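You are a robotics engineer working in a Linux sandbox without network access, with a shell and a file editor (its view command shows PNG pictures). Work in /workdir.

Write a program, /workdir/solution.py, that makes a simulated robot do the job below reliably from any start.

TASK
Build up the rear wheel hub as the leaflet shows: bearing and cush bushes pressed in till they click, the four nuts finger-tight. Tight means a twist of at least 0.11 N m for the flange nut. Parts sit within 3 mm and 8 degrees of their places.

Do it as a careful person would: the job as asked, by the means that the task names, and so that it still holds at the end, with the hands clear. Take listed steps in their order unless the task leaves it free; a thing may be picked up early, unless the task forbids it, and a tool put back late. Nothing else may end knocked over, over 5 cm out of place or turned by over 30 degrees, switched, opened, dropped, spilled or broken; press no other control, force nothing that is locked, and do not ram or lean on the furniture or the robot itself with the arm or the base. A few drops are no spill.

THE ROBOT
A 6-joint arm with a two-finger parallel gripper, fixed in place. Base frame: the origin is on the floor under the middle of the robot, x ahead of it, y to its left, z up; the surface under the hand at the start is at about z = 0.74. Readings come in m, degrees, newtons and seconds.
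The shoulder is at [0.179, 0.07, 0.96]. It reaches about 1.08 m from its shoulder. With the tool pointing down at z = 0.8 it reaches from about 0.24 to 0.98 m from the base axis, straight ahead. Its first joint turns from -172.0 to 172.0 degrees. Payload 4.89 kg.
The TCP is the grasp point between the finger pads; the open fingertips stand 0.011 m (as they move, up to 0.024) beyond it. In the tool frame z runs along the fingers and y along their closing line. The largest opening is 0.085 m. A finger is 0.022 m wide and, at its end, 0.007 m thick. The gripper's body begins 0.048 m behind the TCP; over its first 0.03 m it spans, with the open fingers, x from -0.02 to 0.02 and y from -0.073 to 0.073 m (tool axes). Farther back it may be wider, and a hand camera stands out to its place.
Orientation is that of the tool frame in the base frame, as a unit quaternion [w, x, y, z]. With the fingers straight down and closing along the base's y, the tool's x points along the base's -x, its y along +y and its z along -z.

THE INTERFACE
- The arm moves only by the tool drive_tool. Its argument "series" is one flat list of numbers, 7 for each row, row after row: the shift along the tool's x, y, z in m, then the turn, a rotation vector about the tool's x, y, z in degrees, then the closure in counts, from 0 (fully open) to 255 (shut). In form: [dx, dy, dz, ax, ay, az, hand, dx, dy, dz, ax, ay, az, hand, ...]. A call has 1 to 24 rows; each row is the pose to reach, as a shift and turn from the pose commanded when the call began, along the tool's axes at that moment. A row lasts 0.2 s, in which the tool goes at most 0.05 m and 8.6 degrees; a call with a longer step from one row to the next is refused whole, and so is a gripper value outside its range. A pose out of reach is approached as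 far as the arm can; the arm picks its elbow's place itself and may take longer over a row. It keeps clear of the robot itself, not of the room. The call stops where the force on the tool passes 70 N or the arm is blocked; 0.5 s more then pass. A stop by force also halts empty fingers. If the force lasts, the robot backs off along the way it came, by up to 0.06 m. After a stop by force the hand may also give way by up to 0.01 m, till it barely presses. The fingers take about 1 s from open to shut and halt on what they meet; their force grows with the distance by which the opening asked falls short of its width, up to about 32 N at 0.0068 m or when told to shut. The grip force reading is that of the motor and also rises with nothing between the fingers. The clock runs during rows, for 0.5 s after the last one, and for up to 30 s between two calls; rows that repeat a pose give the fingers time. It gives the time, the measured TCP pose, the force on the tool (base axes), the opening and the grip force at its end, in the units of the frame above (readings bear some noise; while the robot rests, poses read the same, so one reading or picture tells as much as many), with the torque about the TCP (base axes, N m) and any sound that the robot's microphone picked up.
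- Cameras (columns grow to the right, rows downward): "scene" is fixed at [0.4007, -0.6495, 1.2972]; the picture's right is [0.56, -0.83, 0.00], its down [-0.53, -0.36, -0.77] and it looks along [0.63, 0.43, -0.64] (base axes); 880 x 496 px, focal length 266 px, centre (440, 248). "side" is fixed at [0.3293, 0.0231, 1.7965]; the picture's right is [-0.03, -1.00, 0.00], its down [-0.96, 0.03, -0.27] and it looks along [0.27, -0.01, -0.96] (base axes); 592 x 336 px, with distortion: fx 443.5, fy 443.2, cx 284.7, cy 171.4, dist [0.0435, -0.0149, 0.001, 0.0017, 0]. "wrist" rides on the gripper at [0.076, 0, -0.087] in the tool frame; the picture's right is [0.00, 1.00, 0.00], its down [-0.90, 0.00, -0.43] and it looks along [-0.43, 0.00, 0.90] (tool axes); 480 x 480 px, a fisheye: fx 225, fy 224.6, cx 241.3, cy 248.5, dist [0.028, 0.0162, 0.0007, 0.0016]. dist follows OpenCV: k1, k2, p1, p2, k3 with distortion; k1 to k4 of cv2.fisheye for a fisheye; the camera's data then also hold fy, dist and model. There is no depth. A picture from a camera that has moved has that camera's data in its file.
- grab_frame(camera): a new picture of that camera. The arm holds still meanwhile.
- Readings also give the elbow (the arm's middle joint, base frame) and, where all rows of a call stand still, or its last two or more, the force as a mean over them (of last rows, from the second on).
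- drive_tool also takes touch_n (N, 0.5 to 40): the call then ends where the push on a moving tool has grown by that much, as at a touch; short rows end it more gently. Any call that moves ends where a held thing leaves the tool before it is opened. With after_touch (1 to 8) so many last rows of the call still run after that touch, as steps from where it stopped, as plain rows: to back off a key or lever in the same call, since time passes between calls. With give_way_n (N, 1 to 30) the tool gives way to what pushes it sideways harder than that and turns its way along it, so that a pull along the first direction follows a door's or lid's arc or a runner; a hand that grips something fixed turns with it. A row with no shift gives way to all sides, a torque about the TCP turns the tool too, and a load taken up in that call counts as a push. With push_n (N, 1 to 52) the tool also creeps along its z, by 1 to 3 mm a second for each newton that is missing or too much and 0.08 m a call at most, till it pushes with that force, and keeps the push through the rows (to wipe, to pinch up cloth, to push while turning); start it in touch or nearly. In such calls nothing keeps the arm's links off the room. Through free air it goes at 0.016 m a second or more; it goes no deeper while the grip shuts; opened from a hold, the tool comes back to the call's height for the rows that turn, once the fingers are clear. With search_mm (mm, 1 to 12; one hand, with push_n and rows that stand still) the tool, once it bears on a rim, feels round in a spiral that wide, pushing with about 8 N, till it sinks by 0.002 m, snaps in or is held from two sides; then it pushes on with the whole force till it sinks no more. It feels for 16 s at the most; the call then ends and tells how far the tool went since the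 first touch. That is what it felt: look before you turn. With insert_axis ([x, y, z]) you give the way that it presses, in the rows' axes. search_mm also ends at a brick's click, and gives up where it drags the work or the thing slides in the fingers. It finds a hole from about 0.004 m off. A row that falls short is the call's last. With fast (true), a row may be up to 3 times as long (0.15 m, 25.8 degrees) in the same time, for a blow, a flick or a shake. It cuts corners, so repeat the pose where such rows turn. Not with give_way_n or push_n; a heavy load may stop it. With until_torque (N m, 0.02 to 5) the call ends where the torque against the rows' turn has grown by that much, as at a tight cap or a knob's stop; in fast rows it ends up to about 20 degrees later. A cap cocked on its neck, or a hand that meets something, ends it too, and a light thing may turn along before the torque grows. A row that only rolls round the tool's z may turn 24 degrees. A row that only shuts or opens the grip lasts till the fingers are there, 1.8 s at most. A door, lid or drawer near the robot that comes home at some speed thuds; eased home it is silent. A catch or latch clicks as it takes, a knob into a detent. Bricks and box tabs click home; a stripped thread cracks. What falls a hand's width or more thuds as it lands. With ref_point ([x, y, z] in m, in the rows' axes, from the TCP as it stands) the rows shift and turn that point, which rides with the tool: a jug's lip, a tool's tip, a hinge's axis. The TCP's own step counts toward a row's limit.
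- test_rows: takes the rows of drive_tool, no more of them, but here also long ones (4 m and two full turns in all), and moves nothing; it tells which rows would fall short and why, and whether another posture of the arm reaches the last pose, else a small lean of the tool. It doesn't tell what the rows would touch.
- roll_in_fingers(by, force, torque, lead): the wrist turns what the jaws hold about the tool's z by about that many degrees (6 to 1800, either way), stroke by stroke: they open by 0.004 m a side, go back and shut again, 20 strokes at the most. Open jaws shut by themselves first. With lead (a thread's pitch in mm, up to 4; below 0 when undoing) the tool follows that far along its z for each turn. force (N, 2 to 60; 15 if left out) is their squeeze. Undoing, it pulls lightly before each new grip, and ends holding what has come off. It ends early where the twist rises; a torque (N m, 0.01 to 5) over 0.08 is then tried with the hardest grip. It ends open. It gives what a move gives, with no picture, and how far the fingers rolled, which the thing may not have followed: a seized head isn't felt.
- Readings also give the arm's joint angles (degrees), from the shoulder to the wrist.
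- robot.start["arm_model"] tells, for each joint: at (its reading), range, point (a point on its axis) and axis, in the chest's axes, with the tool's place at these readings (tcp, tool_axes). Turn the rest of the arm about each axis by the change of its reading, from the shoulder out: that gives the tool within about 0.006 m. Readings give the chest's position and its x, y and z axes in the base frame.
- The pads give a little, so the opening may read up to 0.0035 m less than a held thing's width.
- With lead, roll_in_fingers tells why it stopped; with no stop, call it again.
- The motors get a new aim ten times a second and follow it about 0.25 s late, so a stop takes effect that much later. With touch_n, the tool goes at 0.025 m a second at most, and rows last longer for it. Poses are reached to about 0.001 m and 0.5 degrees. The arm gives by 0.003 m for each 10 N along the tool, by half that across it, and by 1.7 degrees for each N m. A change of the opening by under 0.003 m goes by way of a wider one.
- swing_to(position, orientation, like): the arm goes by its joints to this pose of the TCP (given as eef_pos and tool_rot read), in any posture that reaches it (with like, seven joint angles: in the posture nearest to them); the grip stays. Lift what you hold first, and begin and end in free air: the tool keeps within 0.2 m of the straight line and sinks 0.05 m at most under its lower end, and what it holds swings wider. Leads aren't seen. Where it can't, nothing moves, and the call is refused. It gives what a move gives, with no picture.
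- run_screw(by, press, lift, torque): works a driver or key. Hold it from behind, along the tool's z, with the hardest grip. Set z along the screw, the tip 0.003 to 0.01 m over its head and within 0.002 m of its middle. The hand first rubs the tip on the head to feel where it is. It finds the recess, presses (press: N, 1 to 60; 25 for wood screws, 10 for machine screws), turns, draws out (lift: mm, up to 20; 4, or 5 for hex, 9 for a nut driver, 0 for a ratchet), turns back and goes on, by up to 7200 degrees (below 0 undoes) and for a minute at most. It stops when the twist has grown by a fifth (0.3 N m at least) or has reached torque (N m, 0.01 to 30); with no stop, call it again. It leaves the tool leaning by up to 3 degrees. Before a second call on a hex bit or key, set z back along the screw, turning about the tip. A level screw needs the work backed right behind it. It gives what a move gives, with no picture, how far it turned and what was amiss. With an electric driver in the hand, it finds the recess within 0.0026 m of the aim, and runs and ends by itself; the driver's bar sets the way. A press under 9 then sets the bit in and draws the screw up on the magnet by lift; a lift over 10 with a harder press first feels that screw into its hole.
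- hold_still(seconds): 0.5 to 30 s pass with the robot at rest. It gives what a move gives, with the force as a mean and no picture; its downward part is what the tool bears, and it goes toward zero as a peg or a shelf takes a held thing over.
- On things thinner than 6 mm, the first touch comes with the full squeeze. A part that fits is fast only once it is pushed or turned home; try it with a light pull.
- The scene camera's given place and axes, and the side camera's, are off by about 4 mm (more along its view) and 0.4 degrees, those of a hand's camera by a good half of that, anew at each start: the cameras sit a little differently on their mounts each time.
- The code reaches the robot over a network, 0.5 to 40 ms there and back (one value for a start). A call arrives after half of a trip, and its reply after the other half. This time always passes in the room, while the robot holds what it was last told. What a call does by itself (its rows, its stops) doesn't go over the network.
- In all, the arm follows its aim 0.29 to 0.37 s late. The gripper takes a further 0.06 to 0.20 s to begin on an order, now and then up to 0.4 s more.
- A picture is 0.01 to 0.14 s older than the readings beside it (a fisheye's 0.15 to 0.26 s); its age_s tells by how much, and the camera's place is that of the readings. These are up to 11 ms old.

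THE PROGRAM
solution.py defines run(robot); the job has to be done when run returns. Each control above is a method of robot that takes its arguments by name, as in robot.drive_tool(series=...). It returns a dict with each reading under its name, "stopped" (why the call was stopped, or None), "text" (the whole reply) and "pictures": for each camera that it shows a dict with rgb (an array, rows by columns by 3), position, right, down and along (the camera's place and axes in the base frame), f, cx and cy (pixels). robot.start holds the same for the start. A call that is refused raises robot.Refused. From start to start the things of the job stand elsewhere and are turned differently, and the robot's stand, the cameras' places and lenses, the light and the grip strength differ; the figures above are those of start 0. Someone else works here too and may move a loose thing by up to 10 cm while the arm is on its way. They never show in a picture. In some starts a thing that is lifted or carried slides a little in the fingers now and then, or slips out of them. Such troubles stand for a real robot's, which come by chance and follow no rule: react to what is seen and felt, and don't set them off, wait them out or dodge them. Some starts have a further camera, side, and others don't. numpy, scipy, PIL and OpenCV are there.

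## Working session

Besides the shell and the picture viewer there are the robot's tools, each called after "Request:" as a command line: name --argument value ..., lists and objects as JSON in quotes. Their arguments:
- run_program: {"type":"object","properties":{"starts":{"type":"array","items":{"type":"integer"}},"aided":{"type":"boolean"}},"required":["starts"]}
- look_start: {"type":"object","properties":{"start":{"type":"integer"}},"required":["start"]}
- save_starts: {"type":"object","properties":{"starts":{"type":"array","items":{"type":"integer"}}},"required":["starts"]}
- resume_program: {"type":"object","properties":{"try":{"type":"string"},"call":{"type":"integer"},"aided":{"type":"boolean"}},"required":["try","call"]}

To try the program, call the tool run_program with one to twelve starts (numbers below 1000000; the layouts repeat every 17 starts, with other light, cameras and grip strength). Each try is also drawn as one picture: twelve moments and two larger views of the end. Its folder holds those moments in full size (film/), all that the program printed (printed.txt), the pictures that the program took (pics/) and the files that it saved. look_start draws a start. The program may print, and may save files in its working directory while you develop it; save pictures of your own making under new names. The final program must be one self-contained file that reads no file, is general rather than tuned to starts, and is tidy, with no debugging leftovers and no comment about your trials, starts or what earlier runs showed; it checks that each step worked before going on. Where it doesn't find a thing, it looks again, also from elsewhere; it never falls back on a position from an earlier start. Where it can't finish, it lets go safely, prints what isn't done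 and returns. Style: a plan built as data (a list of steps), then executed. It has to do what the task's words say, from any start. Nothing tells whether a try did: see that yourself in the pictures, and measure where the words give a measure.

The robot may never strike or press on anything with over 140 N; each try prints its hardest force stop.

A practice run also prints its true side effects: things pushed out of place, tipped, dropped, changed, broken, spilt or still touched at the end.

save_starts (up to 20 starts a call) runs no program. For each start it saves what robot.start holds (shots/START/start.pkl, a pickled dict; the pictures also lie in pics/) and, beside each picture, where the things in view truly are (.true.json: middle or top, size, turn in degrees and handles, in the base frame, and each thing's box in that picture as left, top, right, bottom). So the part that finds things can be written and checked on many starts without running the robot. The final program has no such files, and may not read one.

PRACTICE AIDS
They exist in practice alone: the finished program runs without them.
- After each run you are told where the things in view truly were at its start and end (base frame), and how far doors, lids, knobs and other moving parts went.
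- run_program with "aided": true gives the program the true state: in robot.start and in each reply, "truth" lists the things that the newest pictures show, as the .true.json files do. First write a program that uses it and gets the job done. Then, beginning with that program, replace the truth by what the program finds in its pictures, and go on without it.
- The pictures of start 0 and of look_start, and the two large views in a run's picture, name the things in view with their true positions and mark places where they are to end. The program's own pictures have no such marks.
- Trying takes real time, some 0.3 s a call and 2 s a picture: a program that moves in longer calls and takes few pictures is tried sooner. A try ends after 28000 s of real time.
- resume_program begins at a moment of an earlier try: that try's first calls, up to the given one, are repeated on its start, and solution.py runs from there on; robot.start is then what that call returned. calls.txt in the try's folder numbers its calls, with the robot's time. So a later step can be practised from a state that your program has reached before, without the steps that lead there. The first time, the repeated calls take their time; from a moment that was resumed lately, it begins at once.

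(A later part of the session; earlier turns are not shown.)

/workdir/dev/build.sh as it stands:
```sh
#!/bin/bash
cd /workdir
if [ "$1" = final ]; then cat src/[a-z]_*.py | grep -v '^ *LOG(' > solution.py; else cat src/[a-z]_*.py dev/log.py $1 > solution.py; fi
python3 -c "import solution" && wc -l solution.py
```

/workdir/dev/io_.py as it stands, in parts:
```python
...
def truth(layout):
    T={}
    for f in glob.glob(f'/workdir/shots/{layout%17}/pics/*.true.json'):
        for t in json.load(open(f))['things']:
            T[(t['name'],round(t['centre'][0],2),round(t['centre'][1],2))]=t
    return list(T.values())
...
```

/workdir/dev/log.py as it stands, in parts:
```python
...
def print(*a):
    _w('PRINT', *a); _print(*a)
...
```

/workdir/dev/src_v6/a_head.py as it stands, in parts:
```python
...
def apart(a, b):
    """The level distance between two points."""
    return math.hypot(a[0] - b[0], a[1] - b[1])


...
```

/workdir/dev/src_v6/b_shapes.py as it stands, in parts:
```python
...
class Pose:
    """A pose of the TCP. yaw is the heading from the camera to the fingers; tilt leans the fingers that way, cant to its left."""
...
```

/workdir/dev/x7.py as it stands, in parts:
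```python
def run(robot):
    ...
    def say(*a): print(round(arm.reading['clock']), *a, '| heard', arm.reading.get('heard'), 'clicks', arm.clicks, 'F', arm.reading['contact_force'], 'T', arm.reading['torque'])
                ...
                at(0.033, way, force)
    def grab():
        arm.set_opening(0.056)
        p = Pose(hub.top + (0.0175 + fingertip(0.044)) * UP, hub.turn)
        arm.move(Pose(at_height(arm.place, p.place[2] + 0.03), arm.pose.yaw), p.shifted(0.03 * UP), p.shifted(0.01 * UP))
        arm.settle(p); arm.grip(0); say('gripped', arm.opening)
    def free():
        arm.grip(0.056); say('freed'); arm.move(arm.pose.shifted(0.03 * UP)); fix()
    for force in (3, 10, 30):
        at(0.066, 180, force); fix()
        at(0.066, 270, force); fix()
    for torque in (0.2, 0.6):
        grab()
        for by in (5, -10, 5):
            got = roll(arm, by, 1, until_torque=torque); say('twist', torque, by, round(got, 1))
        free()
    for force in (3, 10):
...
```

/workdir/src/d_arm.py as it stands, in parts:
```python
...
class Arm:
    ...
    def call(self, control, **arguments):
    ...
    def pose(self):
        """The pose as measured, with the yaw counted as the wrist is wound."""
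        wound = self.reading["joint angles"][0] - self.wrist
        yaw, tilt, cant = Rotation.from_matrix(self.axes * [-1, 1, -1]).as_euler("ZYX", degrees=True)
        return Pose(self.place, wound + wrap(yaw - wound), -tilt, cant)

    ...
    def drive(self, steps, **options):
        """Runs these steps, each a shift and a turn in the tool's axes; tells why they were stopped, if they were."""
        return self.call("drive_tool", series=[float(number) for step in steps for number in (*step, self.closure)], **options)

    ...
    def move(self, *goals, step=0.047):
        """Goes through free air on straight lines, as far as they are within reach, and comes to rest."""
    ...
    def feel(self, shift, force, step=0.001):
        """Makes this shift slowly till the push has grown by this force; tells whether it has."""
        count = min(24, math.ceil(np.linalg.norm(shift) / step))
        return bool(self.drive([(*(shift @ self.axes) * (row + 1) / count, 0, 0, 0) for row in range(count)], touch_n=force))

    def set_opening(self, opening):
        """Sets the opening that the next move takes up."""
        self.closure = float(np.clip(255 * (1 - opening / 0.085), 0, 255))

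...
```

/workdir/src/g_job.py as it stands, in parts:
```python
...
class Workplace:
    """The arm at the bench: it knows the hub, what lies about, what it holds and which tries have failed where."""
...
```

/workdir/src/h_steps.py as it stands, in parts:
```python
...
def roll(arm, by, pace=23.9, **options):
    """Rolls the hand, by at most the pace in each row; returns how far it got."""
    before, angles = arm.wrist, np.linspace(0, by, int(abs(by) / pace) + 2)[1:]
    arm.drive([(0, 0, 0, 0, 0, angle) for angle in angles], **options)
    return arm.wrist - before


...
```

Request:
resume_program --try "048_start114" --call 608 --aided true

```text
start 114: the program ran to its end; ended at 1366 s after 124 calls; force stops 0; side effects: none; picture: runs/053_start114/film.png
truly, at the start (base frame, m): distance tube middle [0.632, -0.072, 0.762], turned 117.0 degrees; sprocket carrier middle [0.847, -0.154, 0.761], turned 89.0 degrees; bright drive sprocket middle [0.701, 0.246, 0.757], turned -110.0 degrees; axle collar middle [0.938, 0.116, 0.75], turned -8.0 degrees; wheel bearing middle [0.912, -0.315, 0.746], turned 155.0 degrees; cush bush middle [0.842, -0.248, 0.752], turned 17.0 degrees; cush bush middle [0.758, -0.141, 0.752], turned -34.0 degrees; cush bush middle [0.73, -0.316, 0.752], turned 12.0 degrees; cush bush middle [0.762, -0.251, 0.752], turned 79.0 degrees; flange nut middle [0.948, 0.069, 0.746], turned -104.0 degrees; flange nut middle [0.94, 0.031, 0.746], turned 133.0 degrees; flange nut middle [0.872, 0.336, 0.746], turned 89.0 degrees; flange nut middle [0.65, 0.076, 0.746], turned 120.0 degrees; sprocket board middle [0.701, 0.246, 0.747], turned -110.0 degrees
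truly, at the end (base frame, m): distance tube middle [0.81, 0.03, 0.793], turned 54.0 degrees; sprocket carrier middle [0.81, 0.03, 0.833], turned 90.0 degrees; bright drive sprocket middle [0.811, 0.03, 0.841], turned 179.0 degrees; axle collar middle [0.938, 0.116, 0.75], turned -8.0 degrees; wheel bearing middle [0.81, 0.03, 0.822], turned 90.0 degrees; cush bush middle [0.81, 0.067, 0.818], turned -49.0 degrees; cush bush middle [0.847, 0.03, 0.818], turned -38.0 degrees; cush bush middle [0.81, -0.007, 0.818], turned -41.0 degrees; cush bush middle [0.773, 0.03, 0.818], turned 15.0 degrees; flange nut middle [0.78, 0.0, 0.85], turned -108.0 degrees; flange nut middle [0.841, 0.06, 0.85], turned 18.0 degrees; flange nut middle [0.84, 0.0, 0.85], turned 103.0 degrees; flange nut middle [0.78, 0.061, 0.85], turned 19.0 degrees; sprocket board middle [0.701, 0.246, 0.747], turned -110.0 degrees; hub leaflet middle [1.087, -0.035, 0.873], turned -87.0 degrees
270 10 excess 0.1 clicks 5 -> 5 
   press 0.066 180 30 excess -0.6 clicks 5 -> 4 popped
   press 0.033 180 4 excess 0.1 clicks 4 -> 5 
   press 0.066 270 30 excess -0.8 clicks 5 -> 4 popped
   press 0.033 180 4 excess 0.1 clicks 4 -> 4 
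   press 0.033 270 4 excess 0.3 clicks 4 -> 5 
1235 gripped 0.044 | heard None clicks 5 F [-0.3, -0.2, 0.3] T [0.14, 0.02, -0.04]
1236 twist 0.2 5 1.0 | heard pop clicks 4 F [-0.1, -0.5, -0.6] T [0.03, 0.0, -0.08]
1237 twist 0.2 -10 -1.7 | heard pop clicks 3 F [-0.5, -0.5, -0.2] T [0.03, -0.01, 0.05]
1238 twist 0.2 5 1.1 | heard None clicks 3 F [-0.4, -0.3, 0.6] T [0.0, -0.01, -0.22]
1240 freed | heard None clicks 3 F [-0.8, -0.8, 0.5] T [-0.05, -0.01, 0.01]
   press 0.033 180 4 excess -0.0 clicks 3 -> 3 
   press 0.033 270 4 excess 0.2 clicks 3 -> 4 
   press 0.033 0 4 excess 0.1 clicks 4 -> 4 
   press 0.033 90 4 excess 0.1 clicks 4 -> 5 
1284 gripped 0.0438 | heard None clicks 5 F [0.9, 1.2, 0.3] T [-0.17, -0.05, 0.05]
1287 twist 0.6 5 4.2 | heard pop clicks 4 F [0.7, 0.7, 0.1] T [0.02, 0.0, 0.4]
1290 twist 0.6 -10 -8.2 | heard pop clicks 3 F [0.3, 0.4, 2.5] T [0.0, 0.02, -0.43]
1292 twist 0.6 5 2.6 | heard None clicks 3 F [0.7, -1.0, 0.8] T [-0.01, -0.01, -0.19]
1293 freed | heard None clicks 3 F [-0.1, -0.4, 0.0] T [0.0, -0.01, 0.0]
   press 0.033 180 4 excess 0.2 clicks 3 -> 3 
   press 0.033 270 4 excess 0.1 clicks 3 -> 4 
   press 0.033 0 4 excess 0.2 clicks 4 -> 4 
   press 0.033 90 4 excess 0.2 clicks 4 -> 5 
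1338 gripped 0.044 | heard None clicks 5 F [3.0, -2.2, -0.4] T [-0.01, 0.01, 0.0]
1339 side 3 | heard None clicks 5 F [-0.5, -0.6, -0.3] T [0.03, -0.06, 0.01]
1340 freed | heard None clicks 5 F [0.3, 1.0, 0.2] T [-0.02, -0.02, 0.0]
1346 gripped 0.044 | heard None clicks 5 F [-0.5, 0.4, 2.6] T [0.0, 0.02, -0.01]
1348 side 10 | heard None clicks 5 F [-1.2, -9.7, 2.2] T [0.03, 0.01, 0.07]
1350 freed | heard None clicks 5 F [0.0, 0.4, -0.8] T [0.01, 0.0, 0.01]
1355 gripped 0.0438 | heard None clicks 5 F [-0.2, -0.2, 0.1] T [0.0, -0.01, 0.03]
1356 lift 0 0.8675 | heard None clicks 5 F [0.1, 0.3, -3.3] T [0.0, -0.03, -0.03]
1357 lift 1 0.8675 | heard None clicks 5 F [0.1, -1.5, -5.4] T [-0.02, 0.01, 0.03]
1358 lift 2 0.8676 | heard None clicks 5 F [-0.1, -0.6, -8.5] T [0.05, 0.02, -0.03]
1360 lift 3 0.8678 | heard None clicks 5 F [-1.7, -1.6, -10.4] T [-0.08, 0.08, 0.06]
1363 down | heard None clicks 5 F [-1.8, 0.0, 7.2] T [0.0, 0.08, 0.07]
1365 freed | heard None clicks 5 F [-0.1, 0.9, -0.5] T [0.03, -0.02, 0.01]
```

```bash
cd /workdir; python3 - <<'EOF'
s = open('dev/x7.py').read()
i = s.index("    for force in (3, 10, 30):")
s = s[:i] + '''    def truth():
        r = robot.grab_frame(camera='wrist')
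        print('     ', [(t['name'][-4:], t['centre'], t['yaw'], t['tilt']) for t in r.get('truth', []) if t['name'][-4:] in ('rier', 'bush', 'ring') and apart(t['centre'], hub.top) < 0.06])
    truth()
    for torque, by, side in ((0.3, 5, 0), (1.0, 8, 0), (0.3, -5, 0), (1.0, -8, 0), (0.5, 6, 15), (0.5, -6, -15)):
        grab()
        got = roll(arm, by, 1, until_torque=torque); say('twist', torque, by, round(got, 1))
        if side: arm.feel(np.array([0.004, 0.004, 0]) * np.sign(side), abs(side), 0.0005); say('side', side)
        free()
        truth()
        if arm.clicks < 5: print('STUBBORN'); return
'''
open('dev/x8.py', 'w').write(s)
EOF
dev/build.sh dev/x8.py
```

```text
1771 solution.py
```

Request:
resume_program --try "048_start114" --call 608 --aided true

```text
start 114: the program ran to its end; ended at 1323 s after 105 calls; force stops 0; side effects: none; picture: runs/054_start114/film.png
truly, at the start (base frame, m): distance tube middle [0.632, -0.072, 0.762], turned 117.0 degrees; sprocket carrier middle [0.847, -0.154, 0.761], turned 89.0 degrees; bright drive sprocket middle [0.701, 0.246, 0.757], turned -110.0 degrees; axle collar middle [0.938, 0.116, 0.75], turned -8.0 degrees; wheel bearing middle [0.912, -0.315, 0.746], turned 155.0 degrees; cush bush middle [0.842, -0.248, 0.752], turned 17.0 degrees; cush bush middle [0.758, -0.141, 0.752], turned -34.0 degrees; cush bush middle [0.73, -0.316, 0.752], turned 12.0 degrees; cush bush middle [0.762, -0.251, 0.752], turned 79.0 degrees; flange nut middle [0.948, 0.069, 0.746], turned -104.0 degrees; flange nut middle [0.94, 0.031, 0.746], turned 133.0 degrees; flange nut middle [0.872, 0.336, 0.746], turned 89.0 degrees; flange nut middle [0.65, 0.076, 0.746], turned 120.0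 degrees; sprocket board middle [0.701, 0.246, 0.747], turned -110.0 degrees
truly, at the end (base frame, m): sprocket carrier middle [0.81, 0.03, 0.833], turned 91.0 degrees; bright drive sprocket middle [0.811, 0.03, 0.841], turned -180.0 degrees; axle collar middle [0.938, 0.116, 0.75], turned -8.0 degrees; flange nut middle [0.78, -0.001, 0.85], turned -106.0 degrees; flange nut middle [0.84, 0.061, 0.85], turned 19.0 degrees; flange nut middle [0.841, 0.0, 0.85], turned 104.0 degrees; flange nut middle [0.779, 0.06, 0.85], turned 20.0 degrees; hub leaflet middle [1.087, -0.035, 0.873], turned -87.0 degrees; sprocket board middle [0.701, 0.246, 0.747], turned -110.0 degrees
0.81, 0.03, 0.833], 89.0, 0)]
1147 gripped 0.0438 | heard None clicks 5 F [-0.3, -0.7, 0.1] T [-0.12, 0.0, 0.02]
1148 twist 0.3 5 0.5 | heard None clicks 5 F [0.2, 1.1, -0.1] T [0.01, 0.02, -0.15]
1149 freed | heard None clicks 5 F [0.7, -0.7, 0.8] T [-0.01, 0.03, 0.03]
      [('rier', [0.81, 0.03, 0.833], 89.0, 0)]
1155 gripped 0.0439 | heard None clicks 5 F [0.1, 1.0, 0.4] T [-0.02, -0.05, 0.04]
1159 twist 1.0 8 7.4 | heard None clicks 5 F [-0.6, 0.0, -0.4] T [-0.07, 0.01, 0.29]
1161 freed | heard None clicks 5 F [0.0, 0.3, -0.3] T [-0.01, 0.03, 0.0]
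      [('rier', [0.81, 0.03, 0.833], 89.0, 0)]
1166 gripped 0.044 | heard None clicks 5 F [0.2, 0.5, 0.0] T [-0.21, 0.05, 0.06]
1168 twist 0.3 -5 -2.2 | heard pop, pop clicks 3 F [-0.5, -1.2, 0.5] T [0.02, -0.03, 0.15]
1169 freed | heard None clicks 3 F [-0.2, 1.1, 0.1] T [0.02, 0.01, 0.01]
   press 0.033 180 4 excess 0.2 clicks 3 -> 3 
   press 0.033 270 4 excess 0.2 clicks 3 -> 3 
   press 0.033 0 4 excess -0.0 clicks 3 -> 3 
   press 0.033 90 4 excess 0.2 clicks 3 -> 4 
   press 0.033 180 10 excess 0.2 clicks 4 -> 4 
   press 0.033 270 10 excess 0.2 clicks 4 -> 5 
      [('rier', [0.81, 0.03, 0.833], 91.0, 0)]
1233 gripped 0.044 | heard None clicks 5 F [-0.2, -0.1, -0.2] T [-0.09, 0.02, 0.04]
1236 twist 1.0 -8 -7.6 | heard pop clicks 4 F [-0.5, 0.7, 0.6] T [-0.01, -0.01, -0.34]
1238 freed | heard None clicks 4 F [-0.8, -0.8, 0.5] T [-0.05, -0.01, 0.01]
   press 0.033 180 4 excess 0.1 clicks 4 -> 4 
   press 0.033 270 4 excess -0.0 clicks 4 -> 5 
      [('rier', [0.81, 0.03, 0.833], 91.0, 0)]
1262 gripped 0.0444 | heard None clicks 5 F [0.3, -0.6, 0.3] T [-0.01, -0.01, -0.02]
1264 twist 0.5 6 2.8 | heard None clicks 5 F [0.7, 0.2, -0.1] T [0.01, -0.01, -0.22]
1267 side 15 | heard pop clicks 4 F [-11.0, -9.6, 0.7] T [-0.07, 0.22, 0.1]
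1269 freed | heard None clicks 4 F [-0.1, -0.1, -0.6] T [-0.01, 0.01, 0.0]
   press 0.033 180 4 excess 0.1 clicks 4 -> 5 
      [('rier', [0.81, 0.03, 0.833], 90.0, 0)]
1286 gripped 0.044 | heard None clicks 5 F [-0.3, -0.1, 0.4] T [0.2, 0.01, -0.05]
1289 twist 0.5 -6 -5.0 | heard pop, pop clicks 3 F [-0.1, 0.1, -0.2] T [-0.02, -0.02, -0.38]
1292 side -15 | heard pop, snap clicks 3 F [8.9, 9.4, 0.3] T [0.04, -0.2, -0.19]
1293 freed | heard snap clicks 4 F [-0.2, -0.5, 0.0] T [0.04, 0.01, 0.01]
   press 0.033 180 4 excess 0.1 clicks 4 -> 4 
   press 0.033 270 4 excess 0.3 clicks 4 -> 4 
   press 0.033 0 4 excess 0.2 clicks 4 -> 5 
      [('rier', [0.81, 0.03, 0.833], 91.0, 0)]
```

```bash
cd /workdir; cut -c1-330 runs/054_start114/printed.txt
```

```text
      [('rier', [0.81, 0.03, 0.833], 89.0, 0)]
1147 gripped 0.0438 | heard None clicks 5 F [-0.3, -0.7, 0.1] T [-0.12, 0.0, 0.02]
1148 twist 0.3 5 0.5 | heard None clicks 5 F [0.2, 1.1, -0.1] T [0.01, 0.02, -0.15]
1149 freed | heard None clicks 5 F [0.7, -0.7, 0.8] T [-0.01, 0.03, 0.03]
      [('rier', [0.81, 0.03, 0.833], 89.0, 0)]
1155 gripped 0.0439 | heard None clicks 5 F [0.1, 1.0, 0.4] T [-0.02, -0.05, 0.04]
1159 twist 1.0 8 7.4 | heard None clicks 5 F [-0.6, 0.0, -0.4] T [-0.07, 0.01, 0.29]
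1161 freed | heard None clicks 5 F [0.0, 0.3, -0.3] T [-0.01, 0.03, 0.0]
      [('rier', [0.81, 0.03, 0.833], 89.0, 0)]
1166 gripped 0.044 | heard None clicks 5 F [0.2, 0.5, 0.0] T [-0.21, 0.05, 0.06]
1168 twist 0.3 -5 -2.2 | heard pop, pop clicks 3 F [-0.5, -1.2, 0.5] T [0.02, -0.03, 0.15]
1169 freed | heard None clicks 3 F [-0.2, 1.1, 0.1] T [0.02, 0.01, 0.01]
   press 0.033 180 4 excess 0.2 clicks 3 -> 3 
   press 0.033 270 4 excess 0.2 clicks 3 -> 3 
   press 0.033 0 4 excess -0.0 clicks 3 -> 3 
   press 0.033 90 4 excess 0.2 clicks 3 -> 4 
   press 0.033 180 10 excess 0.2 clicks 4 -> 4 
   press 0.033 270 10 excess 0.2 clicks 4 -> 5 
      [('rier', [0.81, 0.03, 0.833], 91.0, 0)]
1233 gripped 0.044 | heard None clicks 5 F [-0.2, -0.1, -0.2] T [-0.09, 0.02, 0.04]
1236 twist 1.0 -8 -7.6 | heard pop clicks 4 F [-0.5, 0.7, 0.6] T [-0.01, -0.01, -0.34]
1238 freed | heard None clicks 4 F [-0.8, -0.8, 0.5] T [-0.05, -0.01, 0.01]
   press 0.033 180 4 excess 0.1 clicks 4 -> 4 
   press 0.033 270 4 excess -0.0 clicks 4 -> 5 
      [('rier', [0.81, 0.03, 0.833], 91.0, 0)]
1262 gripped 0.0444 | heard None clicks 5 F [0.3, -0.6, 0.3] T [-0.01, -0.01, -0.02]
1264 twist 0.5 6 2.8 | heard None clicks 5 F [0.7, 0.2, -0.1] T [0.01, -0.01, -0.22]
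1267 side 15 | heard pop clicks 4 F [-11.0, -9.6, 0.7] T [-0.07, 0.22, 0.1]
1269 freed | heard None clicks 4 F [-0.1, -0.1, -0.6] T [-0.01, 0.01, 0.0]
   press 0.033 180 4 excess 0.1 clicks 4 -> 5 
      [('rier', [0.81, 0.03, 0.833], 90.0, 0)]
1286 gripped 0.044 | heard None clicks 5 F [-0.3, -0.1, 0.4] T [0.2, 0.01, -0.05]
1289 twist 0.5 -6 -5.0 | heard pop, pop clicks 3 F [-0.1, 0.1, -0.2] T [-0.02, -0.02, -0.38]
1292 side -15 | heard pop, snap clicks 3 F [8.9, 9.4, 0.3] T [0.04, -0.2, -0.19]
1293 freed | heard snap clicks 4 F [-0.2, -0.5, 0.0] T [0.04, 0.01, 0.01]
   press 0.033 180 4 excess 0.1 clicks 4 -> 4 
   press 0.033 270 4 excess 0.3 clicks 4 -> 4 
   press 0.033 0 4 excess 0.2 clicks 4 -> 5 
      [('rier', [0.81, 0.03, 0.833], 91.0, 0)]
```

```bash
cd /workdir; cat > dev/x9.py <<'EOF'

def run(robot):
    import time
    robot.start.setdefault('arm_model', {'point': [[0.06, 0, 0]]})
    work = Workplace(robot); arm = work.arm
    arm.set_opening(0)
    def say(*a): print(round(arm.reading['clock'], 2), *a, '| heard', arm.reading.get('heard'), arm.opening, arm.reading['stopped'])
    say('start')
    arm.move(Pose(np.array([0.55, -0.1, 1.1]), arm.pose.yaw), Pose(np.array([0.4, -0.45, 1.25]), -50), Pose(np.array([-0.1, -0.55, 1.3]), -100))
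    say('there', arm.place)
    arm.set_opening(0.03)
    arm.drive([(0.002, 0, 0, 0, 0, 0)])
    say('opened')
    time.sleep(3)
    arm.call('hold_still', seconds=0.5); say('later')
    arm.call('hold_still', seconds=2); say('later')
EOF
dev/build.sh dev/x9.py; sed -n 58,64p runs/048_start114/calls.txt
```

```text
1750 solution.py
58 103.2 s drive_tool
59 104.1 s swing_to
60 106.3 s drive_tool
61 107.6 s drive_tool
62 107.6 s grab_frame
63 108.7 s drive_tool
64 112.6 s drive_tool
```

Request:
resume_program --try "048_start114" --call 62 --aided true

```text
start 114: the program crashed; ended at 114 s after 2 calls; force stops 0; side effects: rh tube is still touched; picture: runs/055_start114/film.png
truly, at the start (base frame, m): distance tube middle [0.632, -0.072, 0.762], turned 117.0 degrees; sprocket carrier middle [0.847, -0.154, 0.761], turned 89.0 degrees; bright drive sprocket middle [0.701, 0.246, 0.757], turned -110.0 degrees; axle collar middle [0.938, 0.116, 0.75], turned -8.0 degrees; wheel bearing middle [0.912, -0.315, 0.746], turned 155.0 degrees; cush bush middle [0.842, -0.248, 0.752], turned 17.0 degrees; cush bush middle [0.758, -0.141, 0.752], turned -34.0 degrees; cush bush middle [0.73, -0.316, 0.752], turned 12.0 degrees; cush bush middle [0.762, -0.251, 0.752], turned 79.0 degrees; flange nut middle [0.948, 0.069, 0.746], turned -104.0 degrees; flange nut middle [0.94, 0.031, 0.746], turned 133.0 degrees; flange nut middle [0.872, 0.336, 0.746], turned 89.0 degrees; flange nut middle [0.65, 0.076, 0.746], turned 120.0 degrees; sprocket board middle [0.701, 0.246, 0.747], turned -110.0 degrees
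truly, at the end (base frame, m): distance tube middle [0.116, -0.509, 1.244], turned -23.0 degrees; sprocket carrier middle [0.847, -0.154, 0.761], turned 89.0 degrees; bright drive sprocket middle [0.701, 0.246, 0.757], turned -110.0 degrees; axle collar middle [0.938, 0.116, 0.75], turned -8.0 degrees; wheel bearing middle [0.912, -0.315, 0.746], turned 155.0 degrees; cush bush middle [0.842, -0.248, 0.752], turned 17.0 degrees; cush bush middle [0.758, -0.141, 0.752], turned -34.0 degrees; cush bush middle [0.73, -0.316, 0.752], turned 12.0 degrees; cush bush middle [0.762, -0.251, 0.752], turned 79.0 degrees; flange nut middle [0.948, 0.069, 0.746], turned -104.0 degrees; flange nut middle [0.94, 0.031, 0.746], turned 133.0 degrees; flange nut middle [0.872, 0.336, 0.746], turned 89.0 degrees; flange nut middle [0.65, 0.076, 0.746], turned 120.0 degrees
107.3 start | heard None 0.018 None
Traceback (most recent call last):
  File "solution.py", line 1743, in run
    arm.move(Pose(np.array([0.55, -0.1, 1.1]), arm.pose.yaw), Pose(np.array([0.4, -0.45, 1.25]), -50), Pose(np.array([-0.1, -0.55, 1.3]), -100))
    ~~~~~~~~^^^^^^^^^^^^^^^^^^^^^^^^^^^^^^^^^^^^^^^^^^^^^^^^^^^^^^^^^^^^^^^^^^^^^^^^^^^^^^^^^^^^^^^^^^^^^^^^^^^^^^^^^^^^^^^^^^^^^^^^^^^^^^^^^^^^
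  File "solution.py", line 522, in move
    raise Trouble(f"the arm was stopped: {self.reading['stopped'] or 'it fell short'}")
<run_path>.Trouble: the arm was stopped: it fell short
```

```bash
cd /workdir; python3 - <<'EOF'
s = open('dev/x9.py').read()
s = s.replace("    arm.move(Pose(np.array([0.55, -0.1, 1.1]), arm.pose.yaw), Pose(np.array([0.4, -0.45, 1.25]), -50), Pose(np.array([-0.1, -0.55, 1.3]), -100))",
"    with suppress(Trouble): arm.move(Pose(np.array([0.55, -0.1, 1.1]), arm.pose.yaw), Pose(np.array([0.45, -0.45, 1.2]), -50), Pose(np.array([0.25, -0.65, 1.55]), -70, 70))")
open('dev/x9.py', 'w').write(s)
EOF
dev/build.sh dev/x9.py
```

```text
1750 solution.py
```

Request:
resume_program --try "048_start114" --call 62 --aided true

```text
start 114: the program ran to its end; ended at 123 s after 5 calls; force stops 0; side effects: rh tube on the floor; picture: runs/056_start114/film.png
truly, at the start (base frame, m): distance tube middle [0.632, -0.072, 0.762], turned 117.0 degrees; sprocket carrier middle [0.847, -0.154, 0.761], turned 89.0 degrees; bright drive sprocket middle [0.701, 0.246, 0.757], turned -110.0 degrees; axle collar middle [0.938, 0.116, 0.75], turned -8.0 degrees; wheel bearing middle [0.912, -0.315, 0.746], turned 155.0 degrees; cush bush middle [0.842, -0.248, 0.752], turned 17.0 degrees; cush bush middle [0.758, -0.141, 0.752], turned -34.0 degrees; cush bush middle [0.73, -0.316, 0.752], turned 12.0 degrees; cush bush middle [0.762, -0.251, 0.752], turned 79.0 degrees; flange nut middle [0.948, 0.069, 0.746], turned -104.0 degrees; flange nut middle [0.94, 0.031, 0.746], turned 133.0 degrees; flange nut middle [0.872, 0.336, 0.746], turned 89.0 degrees; flange nut middle [0.65, 0.076, 0.746], turned 120.0 degrees; sprocket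 board middle [0.701, 0.246, 0.747], turned -110.0 degrees
truly, at the end (base frame, m): distance tube middle [0.3, 0.818, 0.009], turned 179.0 degrees; sprocket carrier middle [0.847, -0.154, 0.761], turned 89.0 degrees; bright drive sprocket middle [0.701, 0.246, 0.757], turned -110.0 degrees; axle collar middle [0.938, 0.116, 0.75], turned -8.0 degrees; wheel bearing middle [0.912, -0.315, 0.746], turned 155.0 degrees; cush bush middle [0.842, -0.248, 0.752], turned 17.0 degrees; cush bush middle [0.758, -0.141, 0.752], turned -34.0 degrees; cush bush middle [0.73, -0.316, 0.752], turned 12.0 degrees; cush bush middle [0.762, -0.251, 0.752], turned 79.0 degrees; flange nut middle [0.948, 0.069, 0.746], turned -104.0 degrees; flange nut middle [0.94, 0.031, 0.746], turned 133.0 degrees; flange nut middle [0.872, 0.336, 0.746], turned 89.0 degrees; flange nut middle [0.65, 0.076, 0.746], turned 120.0 degrees
107.3 start | heard None 0.0179 None
115.3 there [ 0.2538 -0.6512  1.5478] | heard None 0.0177 None
116.7 opened | heard thud, thud, thud, thud 0.0303 None
120.8 later | heard thud 0.0303 None
123.3 later | heard None 0.0303 None
```

```bash
cd /workdir; cp -r src dev/src_v7; cat dev/ed.py; grep -c "drag" runs/048_*/log.txt runs/051_*/log.txt | grep -v ":0"; grep -h PRINT runs/048_*/log.txt runs/051_*/log.txt | sed 's/[0-9]//g' | sort | uniq -c | sort -rn; python3 -m pyflakes --version; python3 -m pylint --version; awk 'length > 140 {print FILENAME": "FNR": "length}' src/*.py
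```

```text
def sub(p,a,b):
    p='/workdir/src/'+p if '/' not in p else p
    s=open(p).read(); assert s.count(a)==1,(p,a[:60],s.count(a)); open(p,'w').write(s.replace(a,b))
def cut(p,a,b,new):
    p='/workdir/src/'+p if '/' not in p else p
    s=open(p).read(); i=s.index(a); j=s.index(b,i) if b else len(s); open(p,'w').write(s[:i]+new+s[j:])
runs/048_start113/log.txt:2
runs/051_start130/log.txt:2
runs/051_start134/log.txt:2
     17 PRINT While freeing the hand: the flange nut has slipped out of the fingers
     13 PRINT cush bush : the arm was stopped: forced drop
     13 PRINT While freeing the hand: the cush bush has slipped out of the fingers
     12 PRINT flange nut : the arm was stopped: forced drop
      8 PRINT While freeing the hand: the distance tube has slipped out of the fingers
      7 PRINT flange nut : the flange nut has slid in the fingers
      6 PRINT distance tube: the arm was stopped: forced drop
      6 PRINT While freeing the hand: the sprocket has slipped out of the fingers
      6 PRINT While freeing the hand: the sprocket carrier has slipped out of the fingers
      6 PRINT While freeing the hand: the bearing has slipped out of the fingers
      5 PRINT sprocket: the arm was stopped: forced drop
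      5 PRINT flange nut : the flange nut is not where it was seen
      5 PRINT flange nut : the arm was stopped: stopped in row : the held thing left the tool; the commanded pose is now the measured one
      5 PRINT bearing: the arm was stopped: stopped in row : the held thing left the tool; the commanded pose is now the measured one
      4 PRINT sprocket carrier: the arm was stopped: forced drop
      4 PRINT While freeing the hand: the arm was stopped: it fell short
      3 PRINT bearing: the bearing is not where it was seen
      3 PRINT While freeing the hand: the axle collar has slipped out of the fingers
      2 PRINT sprocket carrier: the arm was stopped: stopped in row : the held thing left the tool; the commanded pose is now the measured one
      2 PRINT distance tube: the arm was stopped: stopped in row : the held thing left the tool; the commanded pose is now the measured one
      2 PRINT cush bush : the cush bush is not where it was seen
      2 PRINT axle collar: the arm was stopped: forced drop
      2 PRINT Not sure: a cush bush was heard to let go, and not to click again.
      1 PRINT sprocket: the sprocket has slid in the fingers
      1 PRINT sprocket: the arm was stopped: stopped in row : the held thing left the tool; the commanded pose is now the measured one
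      1 PRINT sprocket carrier: it does not go in
      1 PRINT flange nut : the flange nut has slipped out of the fingers
      1 PRINT finding the hub: the arm was stopped: it fell short
      1 PRINT distance tube: the fingers missed the distance tube
      1 PRINT distance tube: the fallen distance tube could not be lifted
      1 PRINT distance tube: the distance tube is not where it was seen
      1 PRINT distance tube: the distance tube has slid in the fingers
      1 PRINT cush bush : the cush bush has slid in the fingers
      1 PRINT bearing: the arm was stopped: forced drop
      1 PRINT axle collar: the arm was stopped: stopped in row : the held thing left the tool; the commanded pose is now the measured one
      1 PRINT axle collar: it does not go in
      1 PRINT Stopped at finding the hub: the hand cannot be freed. Not done: finding the hub, distance tube, bearing, cush bush , cush bush , cush bush , cush bush , room for the nuts and the collar, sprocket carrier, sprocket, flange nut , flange nut , flange nut , flange nut , bushes home under the nuts, axle collar, bushes home at the end.
src/b_shapes.py: 45: 142
src/f_bench.py: 199: 141
src/g_job.py: 142: 141
src/g_job.py: 312: 146
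python3.13: No module named pyflakes
python3.13: No module named pylint
```

```bash
cd /workdir; grep -n -B6 -A10 "drag" runs/048_start113/log.txt | cut -c1-200; echo; grep -n -B4 -A6 " drag " runs/051_start130/log.txt runs/051_start134/log.txt | cut -c1-220; echo; grep -n -B5 -A6 "fell short" runs/051_*/log.txt | cut -c1-200
```

```text
6-  106 #63 took distance tube opening 0.0177 foot [-0.1, -0.0, 32.5] 0.0 off [-0.3, 0.1, -0.1] yaw/tilt 47.4 0
7-  110 #66 slide 0.0002 true [-0.8, 0.4, 0.5] tilt 0
8-  110 #66 inhand opening 0.0177 true-thought [-0.8, 0.4, 0.5] turn 0.0 tilt 0
9-  114 #68 lowered distance tube reached -29.1 off [-0.4, -0.0] F [0.1, -0.2, -0.7]
10-  125 #74 top 4 N excess 0.1 clicks 0
11-  152 #87 inspect 2 bearing -> bearing 0.92 yaw/tilt 133 0 -50 at [1.088  0.2391] turn 0.0 0 | true wheel bearing [-1.0, -0.9] -37.0 0
12:  161 #90 drag Pose(place=array([1.0848, 0.2265, 0.7761]), yaw=132.39579521371223, tilt=-9.51936608438316, cant=-43.16525704933587) [-0.035  -0.0606  0.    ] [ 0.      0.0003 -0.0032]
13:  164 #91 dragged [0.7, 1.0, 3.2]
14-  175 #96 inspect 2 bearing -> bearing 0.97 yaw/tilt 14 22 0 at [1.0563 0.1843] turn 0.0 0 | true wheel bearing [0.3, 0.3] -37.0 0
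15-  189 #102 took bearing opening 0.0366 foot [-5.2, -0.0, 22.5] -30.0 off [-0.1, -0.0, -0.0] yaw/tilt -162.11 -30
16-  215 #112 inspect 2 bearing -> distance tube 0.0096 yaw/tilt 15 0 0 at [0.5648 0.1051] turn 0.0 0 | true wheel bearing [-35.2, -60.9] 136.0 0
17-PRINT bearing: the bearing is not where it was seen
18-  215 #112 trouble clicks 0 []
19-       sprocket 0.83
20-  240 #129 survey hub [0.6925 0.3113 0.828 ] 44.89 rier cket ring bush  nut bush  nut ring ring llar llar_ bush bush  nut  nut_
21-  275 #133 inspect 2 bearing -> bearing 0.88 yaw/tilt -45 0 0 at [0.5995 0.1659] turn 0.0 0 | true wheel bearing [-0.5, -0.1] 136.0 0
22-  282 #138 bore 0.0 true [-1.0, -0.3, -0.0] tilt 0
23-  282 #138 took bearing opening 0.0369 foot [-0.1, -0.0, 22.6] 0.0 off [-0.1, 0.0, 0.3] yaw/tilt -44.53 0

runs/051_start130/log.txt-7-  103 #66 inhand opening 0.0179 true-thought [-0.8, 0.3, 0.4] turn 0.0 tilt 1
runs/051_start130/log.txt-8-  107 #68 lowered distance tube reached -28.9 off [0.1, -0.0] F [-0.5, -0.3, -0.3]
runs/051_start130/log.txt-9-  118 #74 top 4 N excess -0.1 clicks 0
runs/051_start130/log.txt-10-  143 #87 inspect 2 bearing -> bearing 0.77 yaw/tilt 132 0 -50 at [1.0879 0.2388] turn 0.0 0 | true wheel bearing [-1.1, -0.2] -37.0 0
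runs/051_start130/log.txt:11:  150 #90 drag Pose(place=array([1.0847, 0.2262, 0.7761]), yaw=132.38244542314368, tilt=-9.519366084383172, cant=-43.16525704933587) [-0.035  -0.0606  0.    ] [ 0.0001  0.0002 -0.0031]
runs/051_start130/log.txt-12-  153 #91 dragged [1.0, 1.7, 3.7]
runs/051_start130/log.txt-13-  164 #96 inspect 2 bearing -> bearing 0.98 yaw/tilt 6 22 0 at [1.0567 0.1834] turn 0.0 0 | true wheel bearing [-0.3, 0.4] -37.0 0
runs/051_start130/log.txt-14-  178 #102 took bearing opening 0.0371 foot [-5.0, 0.0, 23.3] -30.0 off [-0.7, 0.1, 0.7] yaw/tilt -162.15 -30
runs/051_start130/log.txt-15-  203 #112 inspect 2 bearing -> bearing 0.86 yaw/tilt 15 0 0 at [0.5657 0.1066] turn 0.0 0 | true wheel bearing [-0.3, -0.4] 140.0 0
runs/051_start130/log.txt-16-  210 #116 took bearing opening 0.0368 foot [-0.9, 0.0, 23.2] 0.0 off [-0.9, -0.3, 0.9] yaw/tilt 14.67 0
runs/051_start130/log.txt-17-  214 #119 slide -0.0002 true [0.2, -0.3, -0.0] tilt 0
--
runs/051_start134/log.txt-155- 1292 #653 survey hub [ 0.5586 -0.5161  0.8281] -45.07  nut ring ring llar_  nut  nut llar  nut
runs/051_start134/log.txt-156-       newcomer flange nut [-89.4, 13.3] 5.4 lean 10 support 1.43 | true flange nut [0.9, -0.4, -0.5] 0
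runs/051_start134/log.txt-157-       newcomer flange nut [-304.4, 158.6] 30.8 lean 65 support 0.0
runs/051_start134/log.txt-158- 1334 #658 inspect 2 flange nut -> flange nut 1.0 yaw/tilt -131 -7 37 at [ 0.5039 -0.4428] turn 0.0 0 | true flange nut [-0.1, 0.2] 6.0 0
runs/051_start134/log.txt:159: 1351 #662 drag Pose(place=array([ 0.4936, -0.4392,  0.7761]), yaw=-146.30586320619395, tilt=3.895458526471015, cant=37.82985518716683) [-0.0495  0.0495  0.    ] [-0.0001  0.0002 -0.0024]
runs/051_start134/log.txt-160- 1354 #663 dragged [0.1, -0.1, 0.4]
runs/051_start134/log.txt-161- 1367 #669 inspect 2 flange nut -> distance tube 0.0094 yaw/tilt -149 0 0 at [ 0.4544 -0.3933] turn 0.0 0 | true flange nut [-30.6, 28.7] 14.0 0
runs/051_start134/log.txt-162-PRINT flange nut 1: the flange nut is not where it was seen
runs/051_start134/log.txt-163- 1367 #669 trouble clicks 5 [('tube', [0.559, -0.516, 0.793], 180), ('bush', [0.532, -0.542, 0.818], 180)]
runs/051_start134/log.txt-164-       sprocket 0.21
runs/051_start134/log.txt-165- 1403 #694 survey hub [ 0.5586 -0.5161  0.8281] -45.07  nut ring ring llar  nut  nut  nut llar  nut
```

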